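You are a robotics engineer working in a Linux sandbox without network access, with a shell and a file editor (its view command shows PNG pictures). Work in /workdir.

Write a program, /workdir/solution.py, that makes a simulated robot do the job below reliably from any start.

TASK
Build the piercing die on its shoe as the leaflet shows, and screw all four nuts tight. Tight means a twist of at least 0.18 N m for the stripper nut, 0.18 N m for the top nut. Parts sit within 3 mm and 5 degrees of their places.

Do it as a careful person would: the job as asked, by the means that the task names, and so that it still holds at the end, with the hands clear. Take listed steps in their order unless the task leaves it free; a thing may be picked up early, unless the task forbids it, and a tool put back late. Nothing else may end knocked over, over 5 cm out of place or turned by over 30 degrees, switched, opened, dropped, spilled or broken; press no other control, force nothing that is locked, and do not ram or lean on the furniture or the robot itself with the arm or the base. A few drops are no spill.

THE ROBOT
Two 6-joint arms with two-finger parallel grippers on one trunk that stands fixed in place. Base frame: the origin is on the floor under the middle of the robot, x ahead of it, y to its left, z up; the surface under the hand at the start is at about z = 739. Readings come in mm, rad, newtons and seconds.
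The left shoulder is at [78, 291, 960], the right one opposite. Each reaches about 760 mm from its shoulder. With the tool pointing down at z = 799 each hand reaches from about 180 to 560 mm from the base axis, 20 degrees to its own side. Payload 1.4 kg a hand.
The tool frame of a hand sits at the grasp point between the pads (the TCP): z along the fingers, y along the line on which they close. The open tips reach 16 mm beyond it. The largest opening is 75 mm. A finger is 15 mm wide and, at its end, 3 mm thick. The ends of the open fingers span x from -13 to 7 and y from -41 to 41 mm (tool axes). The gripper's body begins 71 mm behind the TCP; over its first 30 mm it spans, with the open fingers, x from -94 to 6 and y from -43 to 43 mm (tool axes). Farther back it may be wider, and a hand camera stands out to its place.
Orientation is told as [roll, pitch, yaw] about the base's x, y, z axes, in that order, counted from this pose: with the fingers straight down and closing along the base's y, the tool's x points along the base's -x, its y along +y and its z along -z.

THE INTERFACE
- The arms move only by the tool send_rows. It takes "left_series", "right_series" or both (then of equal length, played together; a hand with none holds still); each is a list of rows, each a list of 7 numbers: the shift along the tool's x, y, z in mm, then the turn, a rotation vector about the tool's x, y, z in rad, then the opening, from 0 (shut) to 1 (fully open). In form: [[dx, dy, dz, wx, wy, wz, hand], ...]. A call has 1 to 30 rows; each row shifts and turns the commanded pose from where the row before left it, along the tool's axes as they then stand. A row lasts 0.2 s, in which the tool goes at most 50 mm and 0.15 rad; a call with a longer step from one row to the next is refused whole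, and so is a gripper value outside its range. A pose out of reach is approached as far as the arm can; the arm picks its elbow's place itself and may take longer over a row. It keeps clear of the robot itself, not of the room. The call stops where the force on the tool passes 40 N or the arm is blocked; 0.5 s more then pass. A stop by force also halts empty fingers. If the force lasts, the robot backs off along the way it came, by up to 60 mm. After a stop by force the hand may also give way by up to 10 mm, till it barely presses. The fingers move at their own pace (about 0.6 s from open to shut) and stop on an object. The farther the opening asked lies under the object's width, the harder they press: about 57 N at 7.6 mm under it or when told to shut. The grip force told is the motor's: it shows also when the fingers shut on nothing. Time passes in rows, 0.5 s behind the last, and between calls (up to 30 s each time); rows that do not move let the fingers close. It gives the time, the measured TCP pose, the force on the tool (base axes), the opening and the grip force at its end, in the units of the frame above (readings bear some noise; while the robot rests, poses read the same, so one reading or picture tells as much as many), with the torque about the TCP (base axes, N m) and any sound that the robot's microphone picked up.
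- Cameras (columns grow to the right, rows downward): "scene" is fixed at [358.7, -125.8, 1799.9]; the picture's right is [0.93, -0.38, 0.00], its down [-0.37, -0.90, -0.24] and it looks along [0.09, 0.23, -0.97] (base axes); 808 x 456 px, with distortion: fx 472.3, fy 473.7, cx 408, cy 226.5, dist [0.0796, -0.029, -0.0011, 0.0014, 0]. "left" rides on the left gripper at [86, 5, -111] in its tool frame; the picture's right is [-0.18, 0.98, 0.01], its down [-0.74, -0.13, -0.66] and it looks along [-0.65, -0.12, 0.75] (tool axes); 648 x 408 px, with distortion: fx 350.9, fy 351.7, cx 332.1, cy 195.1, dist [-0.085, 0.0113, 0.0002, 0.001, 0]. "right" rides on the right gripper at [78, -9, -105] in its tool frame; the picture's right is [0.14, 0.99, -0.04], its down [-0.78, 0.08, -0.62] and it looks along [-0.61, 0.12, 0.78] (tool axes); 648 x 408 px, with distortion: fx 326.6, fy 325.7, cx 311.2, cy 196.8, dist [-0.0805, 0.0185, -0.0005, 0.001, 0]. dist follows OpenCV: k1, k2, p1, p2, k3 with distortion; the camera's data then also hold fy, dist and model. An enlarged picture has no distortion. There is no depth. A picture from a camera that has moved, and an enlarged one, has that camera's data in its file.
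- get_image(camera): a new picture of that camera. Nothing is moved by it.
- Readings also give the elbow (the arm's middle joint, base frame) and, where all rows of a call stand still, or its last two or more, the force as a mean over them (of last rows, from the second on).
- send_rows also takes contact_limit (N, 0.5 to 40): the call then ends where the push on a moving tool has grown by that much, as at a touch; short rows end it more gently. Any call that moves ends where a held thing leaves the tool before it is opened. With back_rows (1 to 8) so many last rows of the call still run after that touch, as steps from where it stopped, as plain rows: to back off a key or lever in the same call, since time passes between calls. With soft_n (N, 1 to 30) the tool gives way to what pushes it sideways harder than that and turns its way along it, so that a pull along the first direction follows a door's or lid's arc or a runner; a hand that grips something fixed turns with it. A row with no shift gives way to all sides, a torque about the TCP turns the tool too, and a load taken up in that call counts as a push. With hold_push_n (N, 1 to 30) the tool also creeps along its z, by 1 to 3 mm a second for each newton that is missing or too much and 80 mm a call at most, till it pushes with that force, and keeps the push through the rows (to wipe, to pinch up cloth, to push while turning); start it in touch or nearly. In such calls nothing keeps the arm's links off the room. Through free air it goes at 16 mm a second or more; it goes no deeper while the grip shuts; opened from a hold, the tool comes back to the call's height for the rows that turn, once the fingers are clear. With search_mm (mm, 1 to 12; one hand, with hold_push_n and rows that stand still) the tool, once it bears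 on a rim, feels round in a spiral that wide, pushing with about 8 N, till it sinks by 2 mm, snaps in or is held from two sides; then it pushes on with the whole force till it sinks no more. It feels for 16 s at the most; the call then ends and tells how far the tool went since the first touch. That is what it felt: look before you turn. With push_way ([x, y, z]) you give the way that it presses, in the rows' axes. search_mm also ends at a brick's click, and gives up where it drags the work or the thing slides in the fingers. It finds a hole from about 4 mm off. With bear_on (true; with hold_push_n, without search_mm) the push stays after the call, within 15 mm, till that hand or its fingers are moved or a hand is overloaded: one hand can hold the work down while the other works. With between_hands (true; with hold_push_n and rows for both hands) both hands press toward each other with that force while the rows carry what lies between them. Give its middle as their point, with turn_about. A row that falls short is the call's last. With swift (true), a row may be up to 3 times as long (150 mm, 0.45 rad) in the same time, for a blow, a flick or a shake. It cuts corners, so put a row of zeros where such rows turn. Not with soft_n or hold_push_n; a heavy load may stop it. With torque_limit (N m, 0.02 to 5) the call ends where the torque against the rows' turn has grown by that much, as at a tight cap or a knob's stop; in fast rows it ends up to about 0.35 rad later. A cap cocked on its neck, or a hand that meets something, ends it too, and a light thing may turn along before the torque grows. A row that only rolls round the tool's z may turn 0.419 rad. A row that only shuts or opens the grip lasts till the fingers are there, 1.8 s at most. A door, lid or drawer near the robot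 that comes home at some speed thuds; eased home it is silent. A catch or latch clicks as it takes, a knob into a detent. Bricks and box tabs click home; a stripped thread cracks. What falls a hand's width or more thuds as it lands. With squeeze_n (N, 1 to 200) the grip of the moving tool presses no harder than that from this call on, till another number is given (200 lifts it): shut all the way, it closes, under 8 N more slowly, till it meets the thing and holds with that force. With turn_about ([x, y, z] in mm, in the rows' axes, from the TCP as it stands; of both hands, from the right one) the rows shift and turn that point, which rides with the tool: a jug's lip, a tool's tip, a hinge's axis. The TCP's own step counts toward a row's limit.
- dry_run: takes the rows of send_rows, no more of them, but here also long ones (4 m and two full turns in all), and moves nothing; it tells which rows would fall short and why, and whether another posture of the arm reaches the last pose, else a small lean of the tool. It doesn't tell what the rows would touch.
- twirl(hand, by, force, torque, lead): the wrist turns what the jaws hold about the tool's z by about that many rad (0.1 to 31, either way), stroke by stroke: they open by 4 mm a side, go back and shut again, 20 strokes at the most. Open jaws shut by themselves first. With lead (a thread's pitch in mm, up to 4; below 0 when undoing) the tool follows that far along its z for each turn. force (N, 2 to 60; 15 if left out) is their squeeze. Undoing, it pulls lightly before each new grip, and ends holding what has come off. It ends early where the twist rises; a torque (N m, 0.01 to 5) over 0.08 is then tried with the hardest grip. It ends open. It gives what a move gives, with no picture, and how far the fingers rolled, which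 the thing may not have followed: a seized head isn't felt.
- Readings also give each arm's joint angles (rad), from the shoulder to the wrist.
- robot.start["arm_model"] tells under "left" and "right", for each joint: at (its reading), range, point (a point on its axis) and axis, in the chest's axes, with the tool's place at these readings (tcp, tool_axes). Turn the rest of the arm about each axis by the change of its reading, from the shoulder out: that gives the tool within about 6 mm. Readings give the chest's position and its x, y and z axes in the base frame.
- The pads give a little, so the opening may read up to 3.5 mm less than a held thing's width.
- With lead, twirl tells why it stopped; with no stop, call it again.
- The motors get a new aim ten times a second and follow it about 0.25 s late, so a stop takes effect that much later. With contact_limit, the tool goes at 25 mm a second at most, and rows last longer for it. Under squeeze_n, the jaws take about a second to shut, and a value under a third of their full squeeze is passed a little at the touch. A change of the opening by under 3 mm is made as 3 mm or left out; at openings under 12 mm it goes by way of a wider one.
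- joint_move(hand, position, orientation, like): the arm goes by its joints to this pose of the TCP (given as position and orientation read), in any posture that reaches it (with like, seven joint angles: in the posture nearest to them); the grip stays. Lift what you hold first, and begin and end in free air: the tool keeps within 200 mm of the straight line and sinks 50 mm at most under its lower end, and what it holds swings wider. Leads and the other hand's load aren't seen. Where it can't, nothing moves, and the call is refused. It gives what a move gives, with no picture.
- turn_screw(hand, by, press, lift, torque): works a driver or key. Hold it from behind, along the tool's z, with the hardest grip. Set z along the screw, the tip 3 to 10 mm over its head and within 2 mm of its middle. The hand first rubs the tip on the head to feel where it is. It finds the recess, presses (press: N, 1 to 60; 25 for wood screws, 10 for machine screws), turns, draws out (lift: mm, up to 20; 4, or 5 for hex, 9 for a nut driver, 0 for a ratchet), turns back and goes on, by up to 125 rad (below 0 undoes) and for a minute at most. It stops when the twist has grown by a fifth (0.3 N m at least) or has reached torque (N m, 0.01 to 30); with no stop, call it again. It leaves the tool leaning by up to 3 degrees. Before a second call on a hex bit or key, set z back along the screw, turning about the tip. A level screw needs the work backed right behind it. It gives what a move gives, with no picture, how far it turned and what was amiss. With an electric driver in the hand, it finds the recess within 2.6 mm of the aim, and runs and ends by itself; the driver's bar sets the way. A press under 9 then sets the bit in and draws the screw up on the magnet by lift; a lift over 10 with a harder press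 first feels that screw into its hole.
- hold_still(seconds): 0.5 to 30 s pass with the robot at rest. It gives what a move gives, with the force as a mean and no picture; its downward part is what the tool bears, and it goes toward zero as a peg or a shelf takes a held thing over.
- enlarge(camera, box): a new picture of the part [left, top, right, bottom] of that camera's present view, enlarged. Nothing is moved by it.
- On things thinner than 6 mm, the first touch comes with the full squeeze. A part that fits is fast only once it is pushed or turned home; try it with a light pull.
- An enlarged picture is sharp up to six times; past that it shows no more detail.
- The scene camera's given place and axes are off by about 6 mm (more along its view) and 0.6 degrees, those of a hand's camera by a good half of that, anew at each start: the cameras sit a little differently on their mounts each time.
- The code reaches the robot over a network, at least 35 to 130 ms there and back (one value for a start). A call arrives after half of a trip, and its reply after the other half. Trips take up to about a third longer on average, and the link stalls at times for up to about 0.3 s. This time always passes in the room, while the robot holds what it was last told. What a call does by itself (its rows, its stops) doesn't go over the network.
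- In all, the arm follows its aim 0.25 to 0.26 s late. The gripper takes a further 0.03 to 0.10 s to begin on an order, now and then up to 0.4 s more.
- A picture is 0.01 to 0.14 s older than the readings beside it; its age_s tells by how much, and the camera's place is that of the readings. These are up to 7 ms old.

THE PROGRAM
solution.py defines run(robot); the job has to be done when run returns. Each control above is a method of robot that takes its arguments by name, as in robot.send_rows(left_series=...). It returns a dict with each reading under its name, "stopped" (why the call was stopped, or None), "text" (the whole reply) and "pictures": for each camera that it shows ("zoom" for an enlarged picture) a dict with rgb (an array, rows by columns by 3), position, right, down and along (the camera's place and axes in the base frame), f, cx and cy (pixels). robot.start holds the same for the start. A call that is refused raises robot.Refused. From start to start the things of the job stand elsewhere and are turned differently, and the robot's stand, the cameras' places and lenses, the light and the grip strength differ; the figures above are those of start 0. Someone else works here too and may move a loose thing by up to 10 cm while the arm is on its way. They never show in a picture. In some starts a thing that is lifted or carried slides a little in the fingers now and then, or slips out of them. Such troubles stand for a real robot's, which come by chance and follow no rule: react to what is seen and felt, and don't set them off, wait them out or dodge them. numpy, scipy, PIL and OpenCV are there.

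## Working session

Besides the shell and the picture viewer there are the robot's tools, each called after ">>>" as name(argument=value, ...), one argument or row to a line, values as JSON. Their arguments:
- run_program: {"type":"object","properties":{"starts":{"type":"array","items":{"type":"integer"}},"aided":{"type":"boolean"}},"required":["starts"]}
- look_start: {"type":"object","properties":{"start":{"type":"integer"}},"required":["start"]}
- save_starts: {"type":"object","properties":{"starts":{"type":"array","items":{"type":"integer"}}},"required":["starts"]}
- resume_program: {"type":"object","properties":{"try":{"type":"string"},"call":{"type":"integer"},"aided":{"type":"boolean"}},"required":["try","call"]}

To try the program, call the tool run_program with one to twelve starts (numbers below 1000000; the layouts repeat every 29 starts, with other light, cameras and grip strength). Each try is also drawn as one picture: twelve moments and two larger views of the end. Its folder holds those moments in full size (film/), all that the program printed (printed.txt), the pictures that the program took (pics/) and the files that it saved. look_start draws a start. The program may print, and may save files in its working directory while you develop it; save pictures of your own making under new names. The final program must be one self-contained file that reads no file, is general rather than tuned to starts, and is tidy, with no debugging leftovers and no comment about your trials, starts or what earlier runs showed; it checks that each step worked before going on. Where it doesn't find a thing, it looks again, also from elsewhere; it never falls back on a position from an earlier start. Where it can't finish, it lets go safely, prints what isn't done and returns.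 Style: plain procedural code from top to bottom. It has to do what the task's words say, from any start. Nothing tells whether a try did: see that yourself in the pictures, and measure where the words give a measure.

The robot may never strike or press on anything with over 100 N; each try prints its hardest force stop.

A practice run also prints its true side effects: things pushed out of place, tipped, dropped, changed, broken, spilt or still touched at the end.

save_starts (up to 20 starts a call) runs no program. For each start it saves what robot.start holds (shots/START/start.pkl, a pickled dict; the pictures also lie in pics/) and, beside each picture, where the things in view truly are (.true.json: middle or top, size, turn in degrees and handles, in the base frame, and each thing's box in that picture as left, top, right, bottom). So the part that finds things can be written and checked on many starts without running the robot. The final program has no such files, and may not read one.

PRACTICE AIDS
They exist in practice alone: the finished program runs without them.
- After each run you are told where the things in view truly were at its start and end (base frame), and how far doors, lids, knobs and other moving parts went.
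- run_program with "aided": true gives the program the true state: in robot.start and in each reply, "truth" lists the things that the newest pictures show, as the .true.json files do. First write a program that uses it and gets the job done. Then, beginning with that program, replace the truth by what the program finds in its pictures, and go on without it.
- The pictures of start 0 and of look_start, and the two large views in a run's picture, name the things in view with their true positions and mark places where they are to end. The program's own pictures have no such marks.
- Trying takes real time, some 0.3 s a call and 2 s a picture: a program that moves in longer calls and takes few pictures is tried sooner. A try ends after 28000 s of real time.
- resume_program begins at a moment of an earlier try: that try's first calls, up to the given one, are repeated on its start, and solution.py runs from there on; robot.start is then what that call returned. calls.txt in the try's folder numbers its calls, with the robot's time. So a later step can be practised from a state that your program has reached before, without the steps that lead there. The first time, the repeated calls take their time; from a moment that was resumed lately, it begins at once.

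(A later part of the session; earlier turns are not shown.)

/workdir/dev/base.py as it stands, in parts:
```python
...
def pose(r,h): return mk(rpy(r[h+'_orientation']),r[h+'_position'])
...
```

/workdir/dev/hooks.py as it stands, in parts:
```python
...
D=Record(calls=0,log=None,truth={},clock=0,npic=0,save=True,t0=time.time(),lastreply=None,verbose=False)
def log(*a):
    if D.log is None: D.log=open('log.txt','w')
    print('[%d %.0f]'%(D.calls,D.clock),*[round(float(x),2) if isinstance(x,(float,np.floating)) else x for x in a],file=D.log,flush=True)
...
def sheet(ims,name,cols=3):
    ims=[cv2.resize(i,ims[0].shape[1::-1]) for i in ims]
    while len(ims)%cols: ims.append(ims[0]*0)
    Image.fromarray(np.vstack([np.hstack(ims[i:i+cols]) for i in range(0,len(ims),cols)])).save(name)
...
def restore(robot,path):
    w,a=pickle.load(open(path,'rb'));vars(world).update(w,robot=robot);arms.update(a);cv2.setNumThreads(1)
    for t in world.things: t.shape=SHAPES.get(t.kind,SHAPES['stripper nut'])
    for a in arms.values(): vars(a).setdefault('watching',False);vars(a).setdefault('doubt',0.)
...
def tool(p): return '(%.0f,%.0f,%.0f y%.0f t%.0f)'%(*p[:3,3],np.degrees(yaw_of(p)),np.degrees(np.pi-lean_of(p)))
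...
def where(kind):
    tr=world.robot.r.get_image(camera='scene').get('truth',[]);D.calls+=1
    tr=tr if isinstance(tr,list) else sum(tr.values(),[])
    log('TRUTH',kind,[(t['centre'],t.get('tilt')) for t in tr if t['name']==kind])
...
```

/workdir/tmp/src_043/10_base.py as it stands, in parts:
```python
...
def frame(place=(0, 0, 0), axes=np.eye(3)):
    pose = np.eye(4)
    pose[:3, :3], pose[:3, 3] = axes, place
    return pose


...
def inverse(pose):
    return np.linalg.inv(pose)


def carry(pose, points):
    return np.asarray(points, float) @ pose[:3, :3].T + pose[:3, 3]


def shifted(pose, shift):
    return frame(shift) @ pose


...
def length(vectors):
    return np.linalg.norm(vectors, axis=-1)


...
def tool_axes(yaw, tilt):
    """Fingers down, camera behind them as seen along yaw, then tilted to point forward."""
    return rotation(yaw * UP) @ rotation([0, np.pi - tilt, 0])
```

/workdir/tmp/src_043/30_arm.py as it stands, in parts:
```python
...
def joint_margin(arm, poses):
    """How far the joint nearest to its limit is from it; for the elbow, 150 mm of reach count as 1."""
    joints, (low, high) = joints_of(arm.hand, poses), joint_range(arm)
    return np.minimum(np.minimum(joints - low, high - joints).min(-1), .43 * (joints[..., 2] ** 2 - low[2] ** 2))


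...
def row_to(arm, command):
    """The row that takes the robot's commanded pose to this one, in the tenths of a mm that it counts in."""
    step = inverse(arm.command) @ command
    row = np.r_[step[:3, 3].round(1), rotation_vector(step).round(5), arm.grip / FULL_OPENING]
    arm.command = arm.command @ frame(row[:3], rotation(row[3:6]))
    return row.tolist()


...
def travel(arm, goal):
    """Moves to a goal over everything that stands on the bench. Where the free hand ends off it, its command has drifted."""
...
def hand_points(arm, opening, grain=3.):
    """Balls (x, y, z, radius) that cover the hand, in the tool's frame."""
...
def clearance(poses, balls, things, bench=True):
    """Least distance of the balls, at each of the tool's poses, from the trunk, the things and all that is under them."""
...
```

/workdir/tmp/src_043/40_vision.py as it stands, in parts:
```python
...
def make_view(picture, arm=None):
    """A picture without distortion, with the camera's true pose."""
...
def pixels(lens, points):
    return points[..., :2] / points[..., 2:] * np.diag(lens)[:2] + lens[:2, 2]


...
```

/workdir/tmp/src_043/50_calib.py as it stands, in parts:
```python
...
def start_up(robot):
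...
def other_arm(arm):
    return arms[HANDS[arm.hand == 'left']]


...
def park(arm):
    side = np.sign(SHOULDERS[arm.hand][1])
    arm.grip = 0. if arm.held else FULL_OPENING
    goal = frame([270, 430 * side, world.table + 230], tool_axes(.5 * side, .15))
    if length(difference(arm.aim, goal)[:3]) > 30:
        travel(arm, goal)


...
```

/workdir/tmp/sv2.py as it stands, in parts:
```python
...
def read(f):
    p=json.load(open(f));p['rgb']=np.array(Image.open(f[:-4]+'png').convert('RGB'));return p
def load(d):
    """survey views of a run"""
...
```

View /workdir/tmp/a.png

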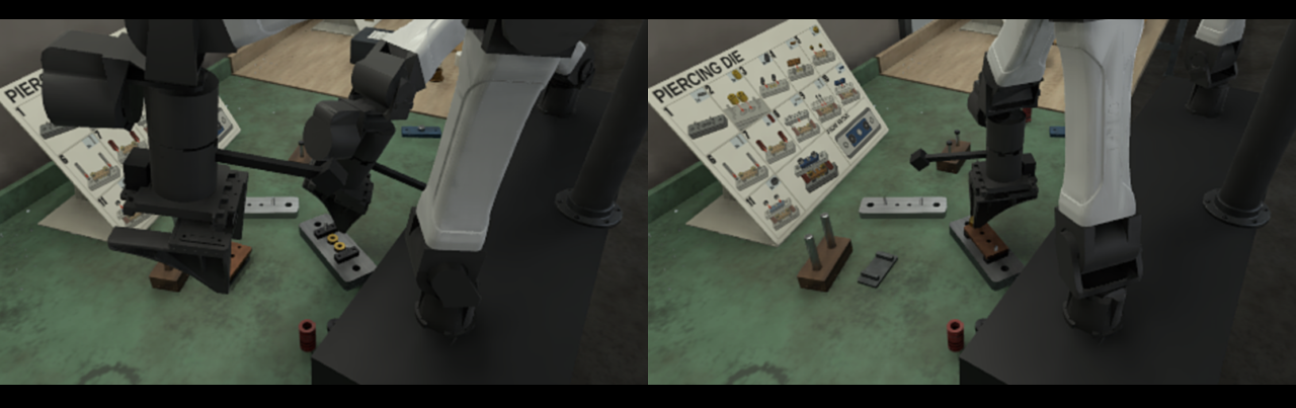

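```bash
cd /workdir && grep -l dry_run runs/*/solution.py dev/*.py tmp/*.py 2>/dev/null | head -20; f=$(grep -l dry_run runs/*/solution.py | tail -1); echo $f; cat $f | head -40; head -c 1500 $(dirname $f)/log.txt; sed -n 1,45p src/50_calib.py
```

```text
runs/005_start4/solution.py
runs/010_start13/solution.py
runs/010_start4/solution.py
runs/010_start7/solution.py
runs/010_start9/solution.py
runs/011_start4/solution.py
runs/011_start7/solution.py
runs/031_start12/solution.py
runs/031_start12/solution.py
SRC='/workdir/src'
exec(open('/workdir/dev/hooks.py').read());exec(open('/workdir/tmp/exp.py').read())
@guarded
def run(robot):
    try: prelude(robot)
    except Unfinished: pass
    arm=arms['right'];log(deg(difference(arm.command,arm.reading)),joints_of('right',arm.command),joints_of('right',arm.reading),arm.offset,D.lastreply['text'][-300:])
    arm.command=arm.reading;arm.aim=arm.pose;arm.offset=np.zeros(6)
    for yaw,tilt,y,z in [(0,0,-150,760),(0,0,-150,790),(0,0,-150,820),(0,0,-150,850),(0,0,-150,900),(0,.5,-150,760),(0,0,0,900),(0,0,0,790),(1.57,0,-150,760),(1.57,0,-150,820),(1.57,0,-300,760),(-1.57,0,-300,760),(0,0,-300,760),(0,0,-300,860),(0,0,-300,940),(0,0,-450,780),(0,0,-520,780)]:
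        cmd=arm.command;xs=np.arange(320,90,-10)
        rows=[row_to(arm,frame([x,y,z],tool_axes(yaw,tilt))) for x in xs];arm.command=cmd
        r=robot.r.dry_run(right_series=rows);log(yaw,tilt,y,z,r['text'][:170].replace('\n',' '))
[1 2]    travel miss [ 0.2 -1.   1.  -0.  -0.2  0. ]
[2 4]    travel miss [-1.4  0.5  1.1 -0.2  0.1 -0.1]
[5 8]    travel miss [ 0.2  0.3 -0.4 -0.1 -0.1 -0.3]
[6 8]    fit [1] shoe share 0.87 431 d [-3.74  7.02 18.89 -0.71  0.22 -0.24]
[7 10]    travel miss [-1.1  0.7 -2.2  0.4  0.4  0.1]
[8 10]    fit [2] shoe share 0.91 367 d [ 2.08 -4.16 -0.1  -0.07 -0.33 -0.21]
[9 12]    travel miss [ 1.1  1.2 -1.2 -0.   0.2  0.4]
[10 12]    fit [3] shoe share 0.7 491 d [ 1.11  1.16  0.73 -0.05 -0.19 -0.09]
[11 14]    travel miss [-1.  -0.1 -1.9  0.   0.4  0. ]
[12 14]    fit [4] shoe share 0.84 425 d [ 2.54  1.39  1.21  0.24 -0.19  0.06]
[13 16]    travel miss [ 2.2 -1.   1.9 -0.2 -0.4 -0.1]
[14 16]    fit [5] shoe share 0.72 476 d [-1.2  -0.94 -1.18 -0.03 -0.11 -0.08]
[15 19]    travel miss [ 0.3  0.2 -0.5  0.3  0.1 -0.4]
[16 19]    fit [6] shoe share 0.77 440 d [ 0.11  0.01 -0.55 -0.31 -0.21  0.28]
[17 22]    travel miss [-2.   1.3 -2.7  0.2 -0.1 -0.1]
[18 22]    fit [7] shoe share 0.86 339 d [-0.64 -1.55  0.42 -0.1   0.22 -0.04]
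[19 23]    travel miss [-0.2  0.6 -1.6  0.3  0.5  0.1]
[20 23]    fit [8] shoe share 0.83 483 d [-1.41 -0.15  0.81  0.17  0.16  0.08]
[21 25]    travel miss [ 1.2 -1.6  1.9 -0.6 -0.3 -0.1]
[22 25]    fit [9] shoe share 0.85 476 d [-0.27  1.53 -0.12  0.05  0.56  0.22]
[23 28]    travel miss [-1.3  0.3  0.   0.2  0.1 -0.3]
[24 28]    fit [10] shoe share 0.83 462 d [-0.28 -0.6   2.01  0.33  0.2   0.15]
[25 30]    travel miss [-0.2  0.8  2.7 -0.3 -0.2 -0.1]
[26 30
# ------------------------------------------------------------- calibration

JOINT_DOUBT = np.array([.025, .015, .02, .06, .03, .03])
MOUNT_DOUBT = np.array([3.5, 3.5, 3.5, .005, .005, .005])


def start_up(robot):
    cv2.setNumThreads(1)
    vars(world).update(robot=robot, scale=1., table=739., sightings=[], bench=np.full(16, 1e3), chance=np.random.default_rng(0), variety=0.)
    world.shoe = new_thing('shoe', frame([450, 0, world.table]))
    world.shoe.seat = frame()
    world.things = [world.shoe]
    for hand in HANDS:
        arms[hand] = Record(hand=hand, offset=np.zeros(6), mount_error=np.zeros(6), held=None, grip=FULL_OPENING, fingers=None, tare=0.,
                            greys=[np.ones(3)], watching=False, doubt=0.)
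    take_readings(robot.start)
    for hand, arm in arms.items():
        picture = robot.start['pictures'][hand]
        view = make_view(picture)
        arm.command = arm.reading
        arm.aim, arm.lens, arm.distortion, arm.picture_size = arm.pose, view.lens, picture['dist'], view.rgb.shape[:2]
        arm.mount = arm.told_mount = inverse(arm.reading) @ view.pose


def other_arm(arm):
    return arms[HANDS[arm.hand == 'left']]


def bearing(arm, place):
    return np.arctan2(*(place - SHOULDERS[arm.hand])[1::-1])


def viewpoint(arm, place, yaw, tilt, height):
    """The tool's pose, so high over a place, from which its camera sees the place clear of the fingers."""
    axes = tool_axes(yaw, tilt)
    window = np.array([40., 0., 16.])
    sight = axes @ (window - arm.mount[:3, 3])
    return frame(place - axes @ window + sight * (height + (axes @ window)[2]) / sight[2], axes)


def park(arm):
    side = np.sign(SHOULDERS[arm.hand][1])
    arm.grip = 0. if arm.held else FULL_OPENING
    goal = frame([270, 430 * side, world.table + 230], tool_axes(.5 * side, .15))
```

View /workdir/runs/043_start20/pics/000_scene.png

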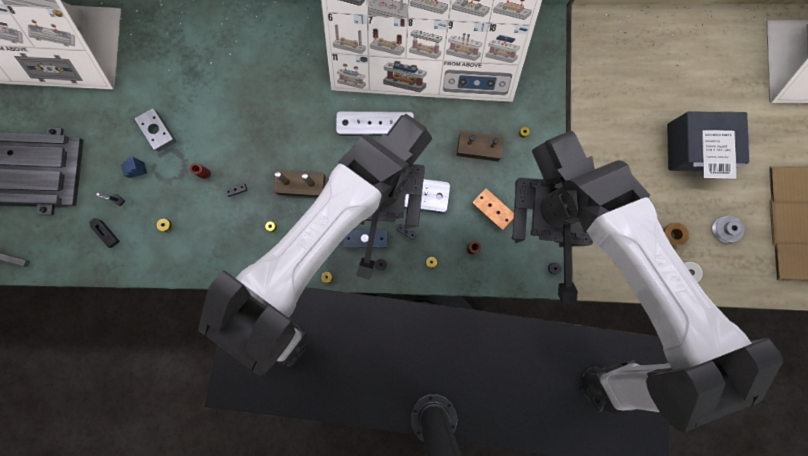

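```bash
cd /workdir && tail -18 runs/031_start12/log.txt | cut -c1-200; cat > solution.py <<'EOF'
SRC='/workdir/tmp/src_043'
exec(open('/workdir/dev/hooks.py').read())
N=int(os.getcwd().split('start')[-1])
@guarded
def run(robot):
    start_up(robot);rng=np.random.default_rng(N)
    hand=HANDS[N%2];arm=arms[hand];side=1-2*(N%2);world.things=[]
    park(other_arm(arm));travel(arm,frame([330,200*side,900],tool_axes(0,0)))
    out=[]
    while len(out)<450 and time.time()-D.t0<500:
        y=side*rng.uniform(-200,520);yaw=rng.uniform(-np.pi,np.pi);tilt=rng.uniform(-.4,.7)*rng.random()**.5
        arm.grip=rng.choice([25.,42.,70.])
        if rng.random()<.6:
            z=rng.choice([750,760,800,850])+rng.uniform(-5,5);P=[frame([x,y,z],tool_axes(yaw,tilt)) for x in np.linspace(300,130,30)]
        else:
            x=rng.uniform(170,270);P=[frame([x,y,z],tool_axes(yaw,tilt)) for z in np.linspace(880,735,30)]
        P=np.array(P);ok=joint_margin(arm,P)>.02
        if ok.sum()<8: continue
        P=P[ok];cmd=arm.command
        rows=[row_to(arm,p) for p in P];arm.command=cmd
        try: r=robot.r.dry_run(**{hand+'_series':rows})
        except robot.Refused as e: log('refused',str(e)[:100]);continue
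        out.append((hand,arm.grip,P,r['text']));log(tool(P[0]),tool(P[-1]),r['text'][:200].replace('\n',' '))
    pickle.dump((out,arm.mount),open('probe.pkl','wb'))
EOF
```

```text
[42 52] 0 0 -150 760 right hand would fall short: row 13, 14, 15, 16, 17, 18, 19, 20, 21, 22, 23 (row 13: the arm would meet the robot's body; short by 4.0 mm and 0.0 rad; no clear posture re
[42 52] 0 0 -150 790 right hand would fall short: row 14, 15, 16, 17, 18, 19, 20, 21, 22, 23 (row 14: the arm would meet the robot's body; short by 12.0 mm and 0.0 rad; no clear posture reach
[42 52] 0 0 -150 820 right hand would fall short: row 14, 15, 16, 17, 18, 19, 20, 21, 22, 23 (row 14: the arm would meet the robot's body; short by 11.0 mm and 0.0 rad; no clear posture reach
[42 52] 0 0 -150 850 right hand would fall short: row 22, 23 (row 22: the arm would meet the robot's body; short by 11.0 mm and 0.0 rad; no clear posture reaches the last pose from here)
[42 52] 0 0 -150 900 every row is in reach
[42 52] 0 0.5 -150 760 right hand would fall short: row 1, 2, 3, 4, 5, 6, 7, 8, 9, 10, 11, 12, 13, 14, 15, 16, 17, 18, 19, 20, 21, 22, 23 (row 1: the arm would meet the robot's body; short by 1
[42 52] 0 0 0 900 every row is in reach
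[42 52] 0 0 0 790 right hand would fall short: row 14, 15, 16, 17, 18, 19, 20, 21, 22, 23 (row 14: the arm would meet the robot's body; short by 11.0 mm and 0.0 rad; no clear posture reach
[42 52] 1.57 0 -150 760 right hand would fall short: row 8, 9, 10, 11, 12, 13, 14, 15, 16, 17, 18, 19, 20, 21, 22, 23 (row 8: the arm would meet the robot's body; short by 5.0 mm and 0.0 rad; no
[42 52] 1.57 0 -150 820 right hand would fall short: row 10, 11, 12, 13, 14, 15, 16, 17, 18, 19, 20, 21, 22, 23 (row 10: the arm would meet the robot's body; short by 5.0 mm and 0.0 rad; no clea
[42 52] 1.57 0 -300 760 right hand would fall short: row 8, 9, 10, 11, 12, 13, 14, 15, 16, 17, 18, 19, 20, 21, 22, 23 (row 8: the arm would meet the robot's body; short by 6.0 mm and 0.0 rad; no
[42 52] -1.57 0 -300 760 right hand would fall short: row 8, 9, 10, 11, 12, 13, 14, 15, 16, 17, 18, 19, 20, 21, 22, 23 (row 8: the arm would meet the robot's body; short by 7.0 mm and 0.0 rad; no
[42 52] 0 0 -300 760 right hand would fall short: row 10, 11, 12, 13, 14, 15, 16, 17, 18, 19, 20, 21, 22, 23 (row 10: the arm would meet the robot's body; short by 11.0 mm and 0.0 rad; no cle
[42 52] 0 0 -300 860 right hand would fall short: row 11, 12, 13, 14, 15, 16, 17, 18, 19, 20, 21, 22, 23 (row 11: the arm would meet the robot's body; short by 12.0 mm and 0.0 rad; no clear p
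[42 52] 0 0 -300 940 right hand would fall short: row 19, 20, 21, 22, 23 (row 19: joint 4 at its end (1 is at the shoulder); short by 8.0 mm and 0.0 rad; no clear posture reaches the last pos
[42 52] 0 0 -450 780 right hand would fall short: row 13, 14, 15, 16, 17, 18, 19, 20, 21, 22, 23 (row 13: the arm would meet the robot's body; short by 4.0 mm and 0.0 rad; no clear posture re
[42 52] 0 0 -520 780 every row is in reach
[42 52] end cpu 1.43 wall 40.12
```

>>> run_program(
  starts=[0,1],
  aided=true,
)

```text
start 0: the program ran to its end; ended at 28 s after 452 calls; force stops 0; side effects: none; picture: runs/044_start0/film.png
truly, at the start (base frame, mm): die shoe middle [528.0, 78.0, 763.0], turned -95.0 degrees; stripper plate middle [517.0, -80.0, 760.0], turned 4.0 degrees; punch plate middle [630.0, 145.0, 756.0], turned 122.0 degrees; backing plate middle [510.0, 333.0, 749.0], turned 68.0 degrees; die button middle [425.0, -243.0, 747.0], turned 170.0 degrees; strip guide middle [426.0, 40.0, 745.0], turned -30.0 degrees; guide pillar middle [651.0, 398.0, 793.0], turned 52.0 degrees; die spring middle [494.0, 433.0, 764.0], turned 163.0 degrees; headed punch middle [648.0, -103.0, 777.0], turned -88.0 degrees; die button middle [584.0, 9.0, 747.0], turned 97.0 degrees; strip guide middle [456.0, 235.0, 745.0], turned -69.0 degrees; guide pillar middle [664.0, 346.0, 793.0], turned 75.0 degrees; die spring middle [392.0, 134.0, 764.0], turned 178.0 degrees; headed punch middle [674.0, -146.0, 777.0], turned 170.0 degrees; stripper nut middle [344.0, 106.0, 746.0], turned -18.0 degrees; top nut middle [362.0, -50.0, 746.0], turned 112.0 degrees
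truly, at the end (base frame, mm): die shoe middle [528.0, 78.0, 763.0], turned -95.0 degrees; stripper plate middle [517.0, -80.0, 760.0], turned 4.0 degrees; punch plate middle [630.0, 145.0, 756.0], turned 122.0 degrees; backing plate middle [510.0, 333.0, 749.0], turned 68.0 degrees; die button middle [425.0, -243.0, 747.0], turned 170.0 degrees; strip guide middle [426.0, 40.0, 745.0], turned -30.0 degrees; guide pillar middle [651.0, 398.0, 793.0], turned 52.0 degrees; die spring middle [494.0, 433.0, 764.0], turned 163.0 degrees; headed punch middle [648.0, -103.0, 777.0], turned -88.0 degrees; die button middle [584.0, 9.0, 747.0], turned 97.0 degrees; strip guide middle [456.0, 235.0, 745.0], turned -69.0 degrees; guide pillar middle [664.0, 346.0, 793.0], turned 75.0 degrees; die spring middle [392.0, 134.0, 764.0], turned 178.0 degrees; headed punch middle [674.0, -146.0, 777.0], turned 170.0 degrees; stripper nut middle [344.0, 106.0, 746.0], turned -18.0 degrees; top nut middle [362.0, -50.0, 746.0], turned 112.0 degrees

start 1: the program ran to its end; ended at 74 s after 452 calls; force stops 0; side effects: none; picture: runs/044_start1/film.png
truly, at the start (base frame, mm): die shoe middle [478.0, 29.0, 772.0], turned -98.0 degrees; stripper plate middle [359.0, 146.0, 767.0], turned 123.0 degrees; punch plate middle [610.0, 1.0, 765.0], turned -74.0 degrees; backing plate middle [418.0, -158.0, 758.0], turned -121.0 degrees; die button middle [349.0, 251.0, 756.0], turned 77.0 degrees; strip guide middle [688.0, -301.0, 753.0], turned -91.0 degrees; guide pillar middle [470.0, 257.0, 803.0], turned 179.0 degrees; die spring middle [686.0, 268.0, 773.0], turned 18.0 degrees; headed punch middle [550.0, -126.0, 786.0], turned 175.0 degrees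; die button middle [532.0, -271.0, 756.0], turned -31.0 degrees; strip guide middle [348.0, -11.0, 753.0], turned -64.0 degrees; guide pillar middle [458.0, 203.0, 803.0], turned -19.0 degrees; die spring middle [400.0, -292.0, 773.0], turned -80.0 degrees; headed punch middle [551.0, -177.0, 786.0], turned 142.0 degrees; stripper nut middle [279.0, 129.0, 755.0], turned -143.0 degrees; top nut middle [489.0, -244.0, 755.0], turned 142.0 degrees
truly, at the end (base frame, mm): die shoe middle [478.0, 29.0, 772.0], turned -98.0 degrees; stripper plate middle [359.0, 146.0, 767.0], turned 123.0 degrees; punch plate middle [610.0, 1.0, 765.0], turned -74.0 degrees; backing plate middle [418.0, -158.0, 758.0], turned -121.0 degrees; die button middle [349.0, 251.0, 756.0], turned 77.0 degrees; strip guide middle [688.0, -301.0, 753.0], turned -91.0 degrees; guide pillar middle [470.0, 257.0, 803.0], turned 179.0 degrees; die spring middle [686.0, 268.0, 773.0], turned 18.0 degrees; headed punch middle [550.0, -126.0, 786.0], turned 175.0 degrees; die button middle [532.0, -271.0, 756.0], turned -31.0 degrees; strip guide middle [348.0, -11.0, 753.0], turned -64.0 degrees; guide pillar middle [458.0, 203.0, 803.0], turned -19.0 degrees; die spring middle [400.0, -292.0, 773.0], turned -80.0 degrees; headed punch middle [551.0, -177.0, 786.0], turned 142.0 degrees; stripper nut middle [279.0, 129.0, 755.0], turned -143.0 degrees; top nut middle [489.0, -244.0, 755.0], turned 142.0 degrees
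```

```bash
cd /workdir && cat > tmp/t6.py <<'EOF'
exec(open('/workdir/tmp/sv2.py').read())
restore(None,'/workdir/runs/043_start106/state_7.pkl')
import collections
lim=[];free=[];why=collections.Counter()
for n in (0,1):
    out,mount=pickle.load(open('/workdir/runs/044_start%d/probe.pkl'%n,'rb'))
    for hand,op,P,t in out:
        arms[hand].mount=mount
        m=re.search(r'\(row (\d+): ([^;]*); short by ([\d.]+) mm and ([\d.]+) rad',t)
        if not m: free+=[(hand,op,p) for p in P[::3]];why['ok']+=1;continue
        i=int(m[1])-1;why[m[2]+str(i==0)]+=1
        if i>0:
            free+=[(hand,op,p) for p in P[:i][::-3]]
            if 'body' in m[2] and length(P[i][:3,3]-P[i-1][:3,3])<8: lim.append((hand,op,shifted(P[i],(P[i-1]-P[i])[:3,3]/2),float(m[3])))
print(why,len(lim),len(free))
pickle.dump((lim,free),open('/workdir/tmp/probe.pkl','wb'))
def near(hand,op,p):
    balls=hand_points(arms[hand],op,8)
    c=np.array([clearance(p[None],b[None],[],False)[0] for b in balls]);b=balls[c.argmin()]
    return round(c.min(),1),b.round(),carry(p,b[:3]).round()
R=sorted([(*near(h,o,p),h,o,tool(p),s) for h,o,p,s in lim],key=lambda r:r[0])
for r in R[::6]: print(*r)
EOF
python3 tmp/t6.py
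```

```text
Counter({"the arm would meet the robot's bodyFalse": 719, 'ok': 114, "the arm would meet the robot's bodyTrue": 49, 'joint 6 at its end (1 is at the shoulder)True': 18}) 719 4471
-58.6 [  91.   -5. -119.   30.] [ 108. -288.  891.] right 42.0 (174,-274,757 y7 t11) 5.0
-45.9 [  92.    6. -117.   30.] [114. 331. 911.] left 70.0 (244,301,847 y-11 t26) 7.0
-42.2 [  6. -12.  16.   0.] [ 145. -428.  740.] right 25.0 (156,-417,754 y-7 t13) 6.0
-41.1 [  92.    6. -117.   30.] [ 174. -136.  821.] left 25.0 (297,-194,761 y-23 t28) 6.0
-39.6 [  92.    6. -117.   30.] [128. 307. 895.] left 70.0 (180,323,756 y23 t17) 4.0
-38.9 [  91.   -5. -119.   30.] [ 181. -277.  801.] right 70.0 (233,-145,752 y66 t33) 7.0
-36.4 [  92.    6. -117.   30.] [109. 352. 893.] left 70.0 (145,489,846 y78 t34) 4.0
-34.8 [  91.   -5. -119.   30.] [ 131. -318.  883.] right 70.0 (186,-286,746 y25 t13) 4.0
-33.5 [  91.   -5. -119.   30.] [ 121. -343.  888.] right 42.0 (180,-317,753 y19 t12) 4.0
-32.9 [  6. -12.  16.   0.] [157. 433. 782.] left 25.0 (168,446,795 y1 t18) 5.0
-31.9 [  92.    6. -117.   30.] [105. 238. 951.] left 25.0 (203,280,848 y26 t8) 7.0
-29.9 [  92.    6. -117.   30.] [107. 362. 871.] left 25.0 (186,357,745 y0 t6) 4.0
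-29.4 [  6. -24.  16.   0.] [ 161. -106.  742.] left 42.0 (174,-84,757 y-11 t9) 4.0
-28.4 [ -44.   90. -112.   12.] [  97. -258.  984.] right 70.0 (189,-313,878 y92 t7) 3.0
-26.9 [ 6. 38. 16.  0.] [163.  93. 790.] left 70.0 (192,65,804 y31 t13) 4.0
-26.2 [  6.  60. -52.   0.] [ 164. -363.  800.] right 70.0 (227,-380,755 y51 t23) 8.0
-25.6 [  6.  46. -52.   0.] [ 164. -395.  796.] right 42.0 (180,-440,745 y3 t7) 6.0
-25.3 [ -44.  -90. -112.   12.] [123. 316. 968.] left 42.0 (203,358,848 y-71 t15) 8.0
-25.0 [  6.  60. -52.   0.] [ 165. -150.  801.] right 70.0 (227,-153,751 y73 t10) 5.0
-23.8 [  91.   -5. -119.   30.] [ 111. -233.  962.] right 70.0 (192,-178,848 y31 t3) 5.0
-23.7 [ -44.   90. -112.   12.] [ 122. -277.  966.] right 70.0 (209,-242,849 y129 t9) 7.0
-23.5 [  6. -16.  16.   0.] [ 166. -122.  735.] right 25.0 (180,-110,750 y-20 t7) 8.0
-22.9 [  6.  53. -36.   0.] [167. -96. 800.] right 70.0 (197,-140,764 y27 t0) 5.0
-22.5 [ -44.   90. -112.   12.] [127. 307. 971.] left 42.0 (203,360,853 y140 t10) 5.0
-21.7 [  91.   -5. -119.   30.] [ 130. -351. 1000.] right 42.0 (188,-404,872 y-47 t6) 7.0
-21.4 [  6. -60. -52.   0.] [164. 104. 811.] left 70.0 (227,103,762 y-73 t14) 6.0
-20.9 [  92.    6. -117.   30.] [177. 310. 841.] left 42.0 (279,377,757 y36 t17) 6.0
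-20.0 [-80.  36. -76.  13.] [183. 152. 813.] right 70.0 (279,165,750 y166 t9) 3.0
-19.5 [  6. -43. -10.   0.] [171. 448. 810.] left 70.0 (203,477,802 y-39 t7) 7.0
-19.1 [ -44.   90. -112.   12.] [120. 338. 969.] left 70.0 (209,349,848 y100 t19) 3.0
-18.8 [-80. -36. -76.  13.] [183. 185. 826.] left 70.0 (274,213,759 y-140 t6) 9.0
-18.2 [  6.  43. -10.   0.] [172. -28. 808.] left 70.0 (209,-50,798 y52 t5) 7.0
-17.7 [  91.   -5. -119.   30.] [174. 180. 844.] right 42.0 (285,164,745 y-11 t11) 5.0
-17.4 [  91.   -5. -119.   30.] [ 176. -366.  845.] right 70.0 (274,-425,747 y-34 t12) 7.0
-16.8 [  92.    6. -117.   30.] [ 60. 209. 941.] left 25.0 (174,196,846 y-4 t12) 5.0
-16.4 [-59. -60. -68.   0.] [174. -52. 806.] left 70.0 (256,-6,753 y-111 t13) 7.0
-16.0 [ -5. -36. -76.  13.] [187. 247. 826.] left 42.0 (221,260,750 y-74 t2) 9.0
-15.8 [  91.   -5. -119.   30.] [ 129. -361.  871.] right 42.0 (215,-326,752 y19 t0) 5.0
-15.5 [ -5.  36. -76.  13.] [187.  10. 829.] right 25.0 (209,-20,753 y46 t1) 7.0
-15.1 [-80.  36. -76.  13.] [188. 166. 824.] right 42.0 (250,94,758 y109 t6) 8.0
-14.5 [  6.  43. -10.   0.] [176. -91. 812.] left 70.0 (197,-129,805 y19 t14) 8.0
-13.8 [  6.  47. -20.   0.] [ 176. -188.  815.] right 70.0 (221,-203,795 y65 t3) 5.0
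-13.4 [  6. -45. -16.   0.] [177. -87. 816.] left 70.0 (221,-75,801 y-65 t5) 7.0
-13.1 [  91.   -5. -119.   30.] [  86. -209.  895.] right 42.0 (215,-261,838 y-24 t30) 7.0
-12.4 [ -5.  36. -76.  13.] [191. 323. 821.] left 25.0 (215,293,746 y60 t7) 5.0
-12.3 [-41.  39. -36.   0.] [ 176. -455.  820.] right 42.0 (197,-515,798 y72 t18) 10.0
-12.1 [  6. -46. -52.   0.] [178.  77. 810.] left 42.0 (221,93,758 y-70 t7) 5.0
-11.7 [  6.  46. -68.   0.] [178. 184. 814.] left 42.0 (227,184,747 y73 t6) 3.0
-11.4 [-80.  36. -76.  13.] [192.  94. 813.] right 25.0 (279,38,761 y127 t16) 4.0
-11.2 [  92.    6. -117.   30.] [180. 357. 851.] left 25.0 (250,443,753 y54 t10) 4.0
-10.9 [  6.  47. -20.   0.] [ 179. -356.  821.] right 70.0 (227,-351,803 y83 t11) 6.0
-10.7 [ -5.  36. -76.  13.] [192. -74. 833.] right 42.0 (227,-84,757 y67 t7) 3.0
-10.4 [ -44.  -90. -112.   12.] [ 139. -293.  870.] right 42.0 (227,-239,761 y-87 t3) 4.0
-10.0 [ -5.  36. -76.  13.] [189.  17. 835.] right 25.0 (221,-8,761 y79 t10) 8.0
-9.6 [  6. -46. -52.   0.] [180. 132. 800.] left 42.0 (214,163,748 y-44 t4) 4.0
-9.3 [  6. -47. -20.   0.] [179. 313. 823.] left 70.0 (227,308,804 y-84 t7) 4.0
-9.1 [  91.   -5. -119.   30.] [180. -69. 853.] right 42.0 (244,-171,764 y-60 t16) 6.0
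-8.7 [-30. -36. -76.  13.] [ 194. -406.  834.] right 25.0 (227,-422,752 y-105 t27) 8.0
-8.3 [-80.  36. -76.  13.] [193.  62. 835.] right 42.0 (268,48,747 y141 t9) 3.0
-7.8 [-25.  29. -10.   0.] [182.   9. 817.] right 42.0 (203,36,798 y175 t25) 7.0
-7.4 [  6. -27.   3.   0.] [183. -47. 819.] left 42.0 (203,-28,822 y-34 t7) 6.0
-7.1 [  91.   -5. -119.   30.] [ 181. -263.  855.] right 42.0 (256,-346,755 y-50 t11) 3.0
-6.6 [ 6. 38. 16.  0.] [176.  25. 825.] right 70.0 (208,5,842 y54 t15) 3.0
-6.1 [  6. -53. -36.   0.] [184. -63. 824.] right 70.0 (212,-14,792 y-10 t22) 5.0
-5.1 [ -4. -35.  16.   0.] [ 184. -127.  827.] left 70.0 (217,-139,842 y-118 t5) 4.0
-5.0 [-80. -36. -76.  13.] [ 182. -393.  840.] right 42.0 (285,-362,797 y-144 t20) 6.0
-4.3 [  92.    6. -117.   30.] [171.  29. 858.] left 70.0 (265,63,748 y23 t4) 3.0
-3.8 [ 6. 24. 16.  0.] [178. 246. 828.] left 42.0 (186,223,845 y18 t23) 7.0
-3.6 [-51. -46. -52.   0.] [186.  71. 814.] left 42.0 (238,82,747 y-109 t22) 8.0
-3.3 [ 6. 38. 16.  0.] [176. 389. 829.] left 70.0 (209,409,845 y114 t6) 9.0
-3.0 [ 6. 38. 16.  0.] [171.  51. 829.] right 70.0 (186,16,846 y19 t12) 5.0
-2.7 [ -5. -36. -76.  13.] [ 197. -206.  840.] right 25.0 (227,-186,764 y-51 t6) 5.0
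-2.4 [-80. -36. -76.  13.] [ 182. -139.  843.] left 25.0 (262,-152,760 y-163 t5) 7.0
-2.2 [ 6. 38. 16.  0.] [186.  69. 830.] right 70.0 (197,106,847 y159 t14) 6.0
-1.9 [-10. -26.  10.   0.] [182. 468. 826.] left 42.0 (206,481,838 y-79 t9) 3.0
-1.5 [ 6. 16. 16.  0.] [184.  53. 831.] right 25.0 (197,42,847 y36 t7) 3.0
-1.0 [  6. -33. -20.   0.] [189. 429. 816.] left 42.0 (221,441,796 y-56 t5) 3.0
-0.8 [ -4. -21.  16.   0.] [ 189. -432.  831.] right 42.0 (209,-438,847 y-118 t1) 5.0
-0.3 [ -44.  -90. -112.   12.] [149. 287. 973.] left 70.0 (192,366,852 y-31 t20) 5.0
-0.0 [-4. 21. 16.  0.] [176. -38. 832.] right 42.0 (174,-59,848 y-6 t15) 8.0
0.3 [-15. -41.   3.   0.] [ 190. -143.  829.] left 70.0 (216,-178,832 y-164 t1) 7.0
0.5 [-80.  36. -76.  13.] [185.  83. 846.] right 25.0 (262,96,760 y163 t8) 5.0
0.8 [-41.  53. -36.   0.] [ 185. -175.  833.] right 70.0 (250,-195,798 y111 t2) 9.0
1.4 [ -44.  -90. -112.   12.] [128. 239. 990.] left 25.0 (199,301,872 y-66 t8) 7.0
1.7 [ 6. 38. 16.  0.] [ 167. -318.  834.] right 70.0 (203,-332,850 y58 t1) 5.0
1.9 [ -4. -12.  16.   0.] [183. -62. 834.] left 25.0 (186,-50,850 y-23 t7) 5.0
2.1 [  91.   -5. -119.   30.] [ 169. -243.  864.] right 42.0 (244,-172,756 y41 t6) 4.0
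2.4 [-4. 21. 16.  0.] [ 155. -459.  834.] right 42.0 (162,-479,851 y21 t13) 8.0
2.6 [  91.   -5. -119.   30.] [ 168. -227.  865.] right 25.0 (250,-284,753 y-37 t4) 6.0
2.8 [  6. -17.  10.   0.] [190. -89. 835.] right 25.0 (203,-78,846 y-45 t27) 7.0
3.1 [  6.  39. -36.   0.] [189.  77. 835.] right 42.0 (233,83,805 y71 t23) 3.0
3.3 [  92.    6. -117.   30.] [162.  16. 865.] left 42.0 (256,1,751 y-5 t1) 5.0
3.5 [-31.  24. -20.   0.] [193. 459. 823.] left 25.0 (221,432,800 y96 t4) 8.0
3.8 [  92.    6. -117.   30.] [162. 418. 866.] left 70.0 (268,401,763 y-6 t8) 4.0
4.1 [  6. -31. -36.   0.] [194. 276. 830.] left 25.0 (227,263,798 y-83 t18) 6.0
4.4 [-80. -18. -76.  13.] [190.  95. 849.] right 25.0 (250,71,758 y175 t12) 3.0
4.6 [  92.    6. -117.   30.] [ 149. -104.  867.] left 25.0 (250,-160,772 y-26 t13) 6.0
4.8 [ 6. 38. 16.  0.] [ 166. -408.  837.] right 70.0 (197,-431,854 y47 t8) 7.0
5.1 [  92.    6. -117.   30.] [ 161. -118.  867.] left 25.0 (244,-84,749 y26 t1) 8.0
5.5 [  92.    6. -117.   30.] [140. -96. 867.] left 25.0 (267,-117,792 y-7 t22) 5.0
5.7 [-4. 35. 16.  0.] [188. -12. 838.] left 70.0 (180,-46,854 y-12 t9) 5.0
5.9 [  91.   -5. -119.   30.] [ 115. -427.  868.] right 42.0 (244,-455,798 y-14 t25) 6.0
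6.2 [  6.  31. -36.   0.] [195. 400. 836.] left 25.0 (227,404,801 y80 t5) 3.0
6.6 [  91.   -5. -119.   30.] [149.  29. 869.] right 42.0 (241,98,772 y34 t13) 7.0
6.8 [-41.  39. -36.   0.] [194. 171. 837.] right 42.0 (238,135,802 y97 t1) 3.0
7.8 [-31. -33. -20.   0.] [198. 138. 825.] left 42.0 (239,147,798 y-116 t14) 6.0
8.2 [-51.  46. -52.   0.] [198.  58. 819.] right 42.0 (238,86,748 y146 t30) 8.0
8.5 [-31. -24. -20.   0.] [198. 147. 833.] left 25.0 (235,146,808 y-140 t11) 7.0
9.3 [ 6. 38. 16.  0.] [183. -50. 841.] right 70.0 (203,-16,858 y141 t1) 7.0
10.9 [  91.   -5. -119.   30.] [ 154. -169.  873.] right 42.0 (242,-131,758 y20 t2) 4.0
13.5 [ 6. 38. 16.  0.] [173.  64. 845.] right 70.0 (206,83,862 y116 t13) 7.0
15.5 [-41. -31. -36.   0.] [201. 145. 843.] left 25.0 (244,158,800 y-121 t11) 4.0
17.4 [-51. -37. -52.   0.] [199. -15. 847.] left 25.0 (250,22,795 y-109 t0) 5.0
18.4 [ 6. 38. 16.  0.] [174. -59. 850.] right 70.0 (203,-33,868 y129 t14) 7.0
23.3 [ 6. 24. 16.  0.] [181. 116. 855.] right 42.0 (204,125,872 y108 t16) 4.0
23.7 [ 6. 38. 16.  0.] [155. -25. 856.] right 70.0 (188,-4,872 y117 t9) 7.0
23.9 [-41. -31. -36.   0.] [201. 152. 853.] left 25.0 (253,137,822 y-162 t7) 3.0
24.2 [ 6. 38. 16.  0.] [166. -80. 856.] left 70.0 (198,-102,872 y48 t3) 4.0
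24.4 [-4. 35. 16.  0.] [168. 126. 856.] left 70.0 (185,95,872 y35 t1) 7.0
28.5 [ 6. 16. 16.  0.] [185. -58. 861.] right 25.0 (199,-66,878 y71 t33) 4.0
```

```bash
cd /workdir && cat > tmp/t7.py <<'EOF'
exec(open('/workdir/tmp/sv2.py').read())
ims=[]
for n in (20,21,22,23,24,25):
    p=read('/workdir/runs/043_start%d/pics/000_scene.json'%n);v=make_view(p);print(v.pose[:3,3])
    im=(255*(v.rgb/255.)**.45).astype(np.uint8)
    for X,Z,c in((150,800,(255,0,255)),(160,760,(0,255,255))):
        P=np.array([(X,y,Z) for y in np.arange(-440,441,20)]+[(x,s*440,Z) for x in np.arange(-150,X,20) for s in(1,-1)],float)
        for q in pixels(v.lens,carry(inverse(v.pose),P)): cv2.circle(im,tuple(np.round(q).astype(int).tolist()),1,c,-1)
    ims.append(im[156:])
sheet(ims,'/workdir/tmp/a.png',2)
EOF
python3 tmp/t7.py
```

```text
[ 201.5   90.7 1813.3]
[ 238.2  112.3 1862.3]
[ 160.7  111.  1809.4]
[ 220.2 -884.1 1045.6]
[ 312.   351.2 1728.1]
[ 256.9  225.9 1803.3]
```

View /workdir/tmp/a.png

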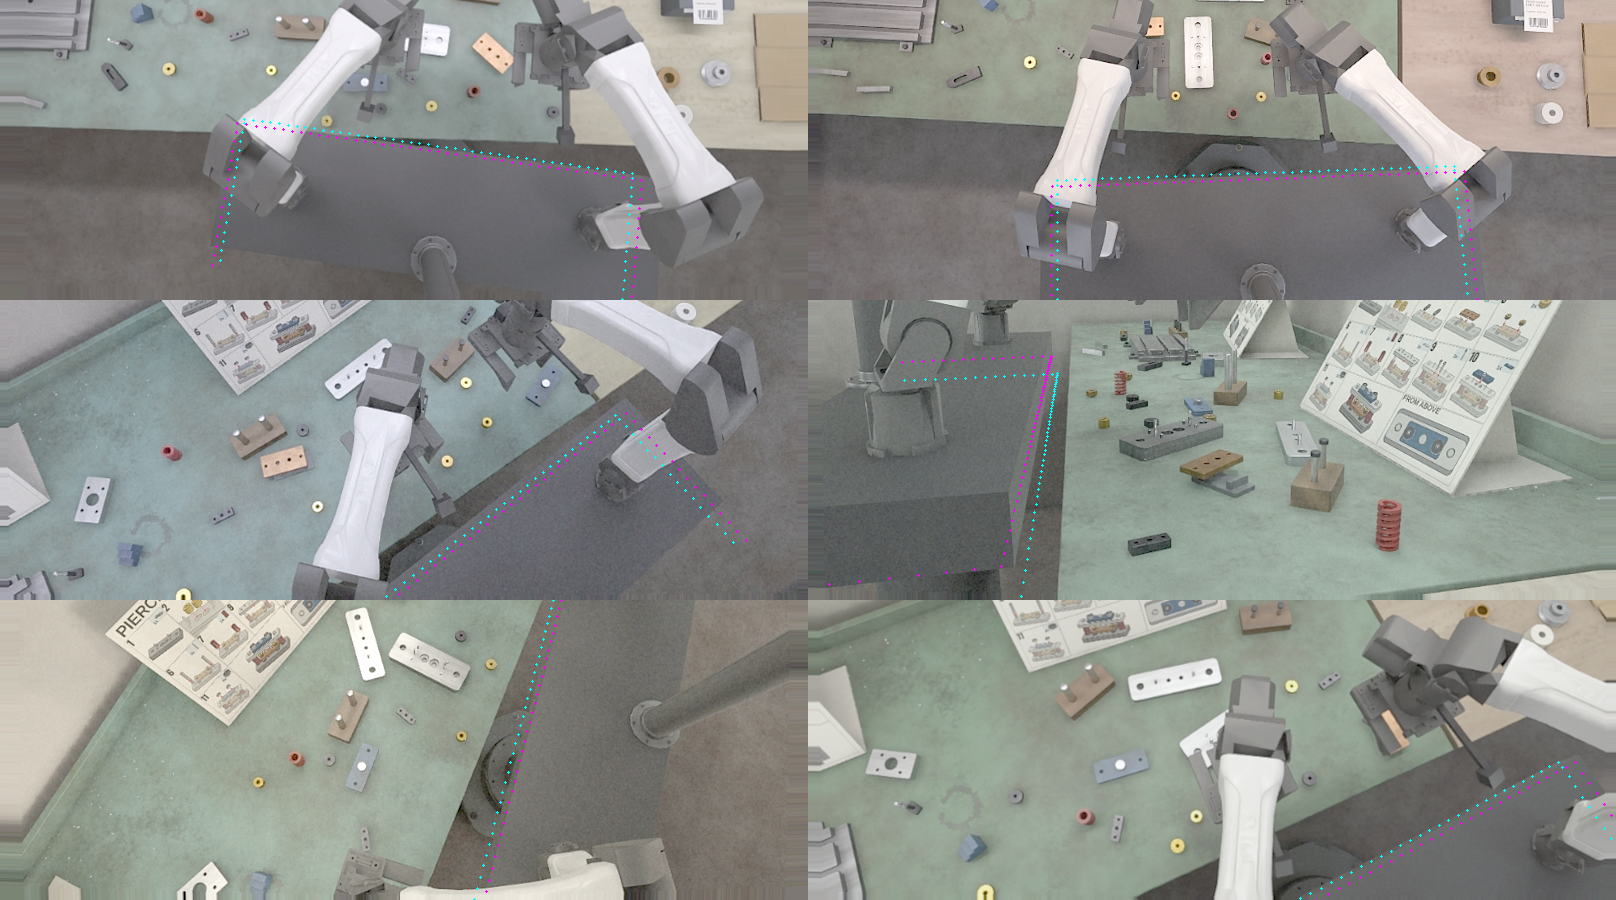

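```bash
cd /workdir && cat > tmp/t8.py <<'EOF'
exec(open('/workdir/tmp/sv2.py').read())
v=make_view(read('/workdir/runs/043_start23/pics/000_scene.json'))
print(pixels(v.lens,carry(inverse(v.pose),[(160,-450,850),(160,-450,800),(160,450,850),(160,450,800)]))+[808,300-156])
v=make_view(read('/workdir/runs/043_start22/pics/000_scene.json'))
print(pixels(v.lens,carry(inverse(v.pose),[(160,-450,850),(160,-450,800)]))+[0,300-156])
restore(None,'/workdir/runs/043_start106/state_7.pkl')
lim,free=pickle.load(open('/workdir/tmp/probe.pkl','rb'))
from scipy.optimize import least_squares
def sd(P,X=160,Y=450,Z=850,R=45,H=990):
    q=np.stack([P[...,0]-X,abs(P[...,1])-Y,abs(P[...,2]-Z+25)-25],-1)
    d=length(np.maximum(q,0))+np.minimum(q.max(-1),0)
    q=np.stack([np.hypot(P[...,0]-60,abs(P[...,1])-300)-R,P[...,2]-H],-1)
    return d,length(np.maximum(q,0))+np.minimum(q.max(-1),0)
R=[]
for h,o,p,s in lim:
    b=hand_points(arms[h],o,8);d,e=sd(carry(p,b[:,:3]));d-=b[:,3];e-=b[:,3]
    cam=(b[:,0]>40)
    i=np.where(cam,999,d).argmin();j=np.where(cam,999,e).argmin()
    R.append((round(d[i]),b[i].round(),'sh',round(e[j]),b[j].round(),'cam',round(d[cam].min()),round(e[cam].min()),o,tool(p)))
R.sort(key=lambda r:r[0])
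print(np.percentile([r[0] for r in R],[1,5,25,50,75,90]))
for r in R[::14]: print(*r)
EOF
python3 tmp/t8.py
```

```text
[[1008.54  510.05]
 [1013.39  570.97]
 [1054.74  332.18]
 [1056.04  354.73]]
[[636.7  398.01]
 [626.3  406.21]]
[-9.82 -2.    6.   12.   23.5  42.  ]
-13 [ -44.  -90. -112.   12.] sh 32 [ -44.  -90. -112.   12.] cam 57 142 70.0 (233,406,751 y-94 t14)
-7 [ -44.    0. -120.   52.] sh 56 [ -44.  -90. -112.   12.] cam -24 92 70.0 (215,414,753 y-20 t30)
-3 [-20. -42.  -3.   0.] sh 56 [ -44.  -90. -112.   12.] cam 115 160 70.0 (183,484,848 y-59 t13)
-1 [ 6. 38. 16.  0.] sh 90 [  6. -38.  16.   0.] cam 89 11 70.0 (180,388,845 y20 t6)
0 [ -5.  36. -76.  13.] sh 94 [  6.  46. -68.   0.] cam -22 84 42.0 (180,-440,745 y3 t7)
2 [  6. -60. -52.   0.] sh 134 [ -44.    0. -166.   50.] cam 17 81 70.0 (227,110,802 y-73 t23)
2 [ -44.   90. -112.   12.] sh 187 [ -44.   90. -112.   12.] cam 41 196 25.0 (221,-8,761 y79 t10)
3 [  6. -60. -52.   0.] sh 125 [ -44.  -90. -112.   12.] cam 35 238 70.0 (221,-75,801 y-65 t5)
3 [  6.  60. -68.   0.] sh 135 [  6.  60. -68.   0.] cam 15 75 70.0 (227,-153,751 y73 t10)
4 [  6. -60. -68.   0.] sh 90 [ -44.  -90. -112.   12.] cam -1 189 70.0 (215,-111,754 y-55 t3)
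5 [  6.  60. -52.   0.] sh 30 [ -44.   90. -112.   12.] cam 47 145 70.0 (221,226,804 y93 t9)
5 [  6.  60. -52.   0.] sh 65 [ 6. 38. 16.  0.] cam -3 0 70.0 (186,-286,746 y25 t13)
6 [-13. -46. -52.   0.] sh 77 [ -44.  -90. -112.   12.] cam 84 182 42.0 (185,491,798 y-47 t9)
6 [  6.  60. -68.   0.] sh 114 [  6.  60. -68.   0.] cam -16 67 70.0 (145,488,755 y110 t5)
6 [ 6. 42. -3.  0.] sh 168 [ -44.   90. -112.   12.] cam 58 194 70.0 (186,16,846 y19 t12)
7 [-20. -42.  -3.   0.] sh 13 [ -44.  -90. -112.   12.] cam 125 122 70.0 (209,222,849 y-138 t2)
7 [ -44.  -90. -112.   12.] sh 223 [ -5. -36. -76.  13.] cam 49 162 25.0 (227,54,755 y-90 t2)
7 [ -44.  -90. -112.   12.] sh 92 [  6. -60. -68.   0.] cam -14 45 70.0 (238,-364,749 y-63 t12)
8 [ -5. -36. -76.  13.] sh 150 [ -44.   90. -112.   12.] cam -11 111 25.0 (199,91,778 y-8 t14)
8 [-10.  26.  10.   0.] sh 33 [ -44.   90. -112.   12.] cam 130 147 42.0 (175,-145,868 y176 t3)
9 [ -44.   70. -112.   12.] sh 204 [  6.  46. -52.   0.] cam 54 151 42.0 (227,-78,762 y91 t3)
10 [  6. -46. -52.   0.] sh 102 [ -44.  -90. -112.   12.] cam -13 127 42.0 (188,-139,748 y-18 t3)
10 [ -5. -36. -76.  13.] sh 132 [ -5. -36. -76.  13.] cam -19 58 25.0 (174,-480,746 y-95 t7)
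11 [ -44.   90. -112.   12.] sh 44 [ -44.   90. -112.   12.] cam 102 158 25.0 (262,277,764 y118 t3)
11 [ 6. 38. 16.  0.] sh 36 [  6.  60. -68.   0.] cam 103 41 70.0 (173,-369,878 y22 t4)
12 [-25. -29. -10.   0.] sh 70 [-80.  36. -76.  13.] cam 125 183 42.0 (203,-137,849 y-161 t3)
12 [  6. -28.  -3.   0.] sh 98 [ -5. -36. -76.  13.] cam 82 -5 42.0 (197,-379,849 y-49 t0)
13 [  6. -46. -52.   0.] sh 71 [  6. -24.  16.   0.] cam 54 31 42.0 (197,293,804 y-39 t12)
14 [-59.  46. -68.   0.] sh 96 [ -44.   90. -112.   12.] cam 76 105 42.0 (233,400,797 y103 t7)
14 [  6. -39. -36.   0.] sh 158 [ -44.  -90. -112.   12.] cam 47 197 42.0 (203,-28,822 y-34 t7)
15 [ 6. 28. -3.  0.] sh 9 [ -44.   90. -112.   12.] cam 58 78 42.0 (203,309,852 y80 t17)
16 [-15.  27.   3.   0.] sh 35 [ -44.   90. -112.   12.] cam 89 73 42.0 (203,350,855 y95 t5)
16 [-25.  29. -10.   0.] sh 71 [ -44.    0. -120.   52.] cam 127 188 42.0 (210,143,852 y136 t2)
17 [-80.  36. -76.  13.] sh 112 [-80.  36. -76.  13.] cam 47 226 42.0 (227,134,761 y91 t15)
19 [  6. -46. -52.   0.] sh 227 [ -44.    0. -166.   50.] cam 37 136 42.0 (227,45,801 y-71 t9)
19 [  6. -24. -20.   0.] sh 124 [ -44.  -90. -112.   12.] cam 26 220 25.0 (203,-78,846 y-45 t27)
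20 [-4. 24. 16.  0.] sh 103 [-80.  36. -76.  13.] cam 110 230 42.0 (204,125,872 y108 t16)
21 [  6.  46. -68.   0.] sh 139 [ -44.    0. -166.   50.] cam 20 90 42.0 (233,-98,802 y75 t27)
23 [  6.  46. -68.   0.] sh 99 [ -44.   90. -112.   12.] cam -17 125 42.0 (209,158,752 y25 t1)
24 [-31. -24. -20.   0.] sh 94 [ -44.  -90. -112.   12.] cam 110 179 25.0 (213,112,822 y-132 t29)
24 [ 6. 19. -3.  0.] sh 144 [ -44.   90. -112.   12.] cam 111 228 25.0 (203,27,850 y83 t15)
26 [-80. -36. -76.  13.] sh 163 [ -44.  -90. -112.   12.] cam 146 264 42.0 (264,63,788 y-152 t10)
27 [ -5. -36. -76.  13.] sh 125 [ -44.    0. -166.   50.] cam -18 35 25.0 (223,171,768 y-23 t10)
28 [-80.  36. -76.  13.] sh 115 [-80.  36. -76.  13.] cam 118 237 25.0 (256,135,800 y120 t3)
30 [-80.  36. -76.  13.] sh 40 [ -44.   90. -112.   12.] cam 103 127 25.0 (246,-284,808 y103 t3)
36 [ -5.  36. -76.  13.] sh 124 [ -5.  36. -76.  13.] cam -15 17 25.0 (226,373,752 y34 t2)
41 [  6.  33. -20.   0.] sh 94 [ -44.    0. -166.   50.] cam 51 1 42.0 (227,-213,847 y35 t16)
50 [ -5. -36. -76.  13.] sh 117 [ -44.  -90. -112.   12.] cam -14 143 25.0 (250,-160,772 y-26 t13)
59 [  6. -37. -52.   0.] sh 176 [ -5.  36. -76.  13.] cam -16 122 25.0 (223,110,742 y-2 t5)
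67 [ -5. -36. -76.  13.] sh 135 [  6. -46. -68.   0.] cam -13 86 42.0 (252,406,768 y-8 t9)
77 [ 6. 42. -3.  0.] sh 105 [ -44.    0. -166.   50.] cam 77 9 70.0 (251,289,868 y13 t15)
89 [ -44.    0. -120.   52.] sh 195 [ -44.    0. -166.   50.] cam -12 123 25.0 (291,-115,754 y18 t17)
```

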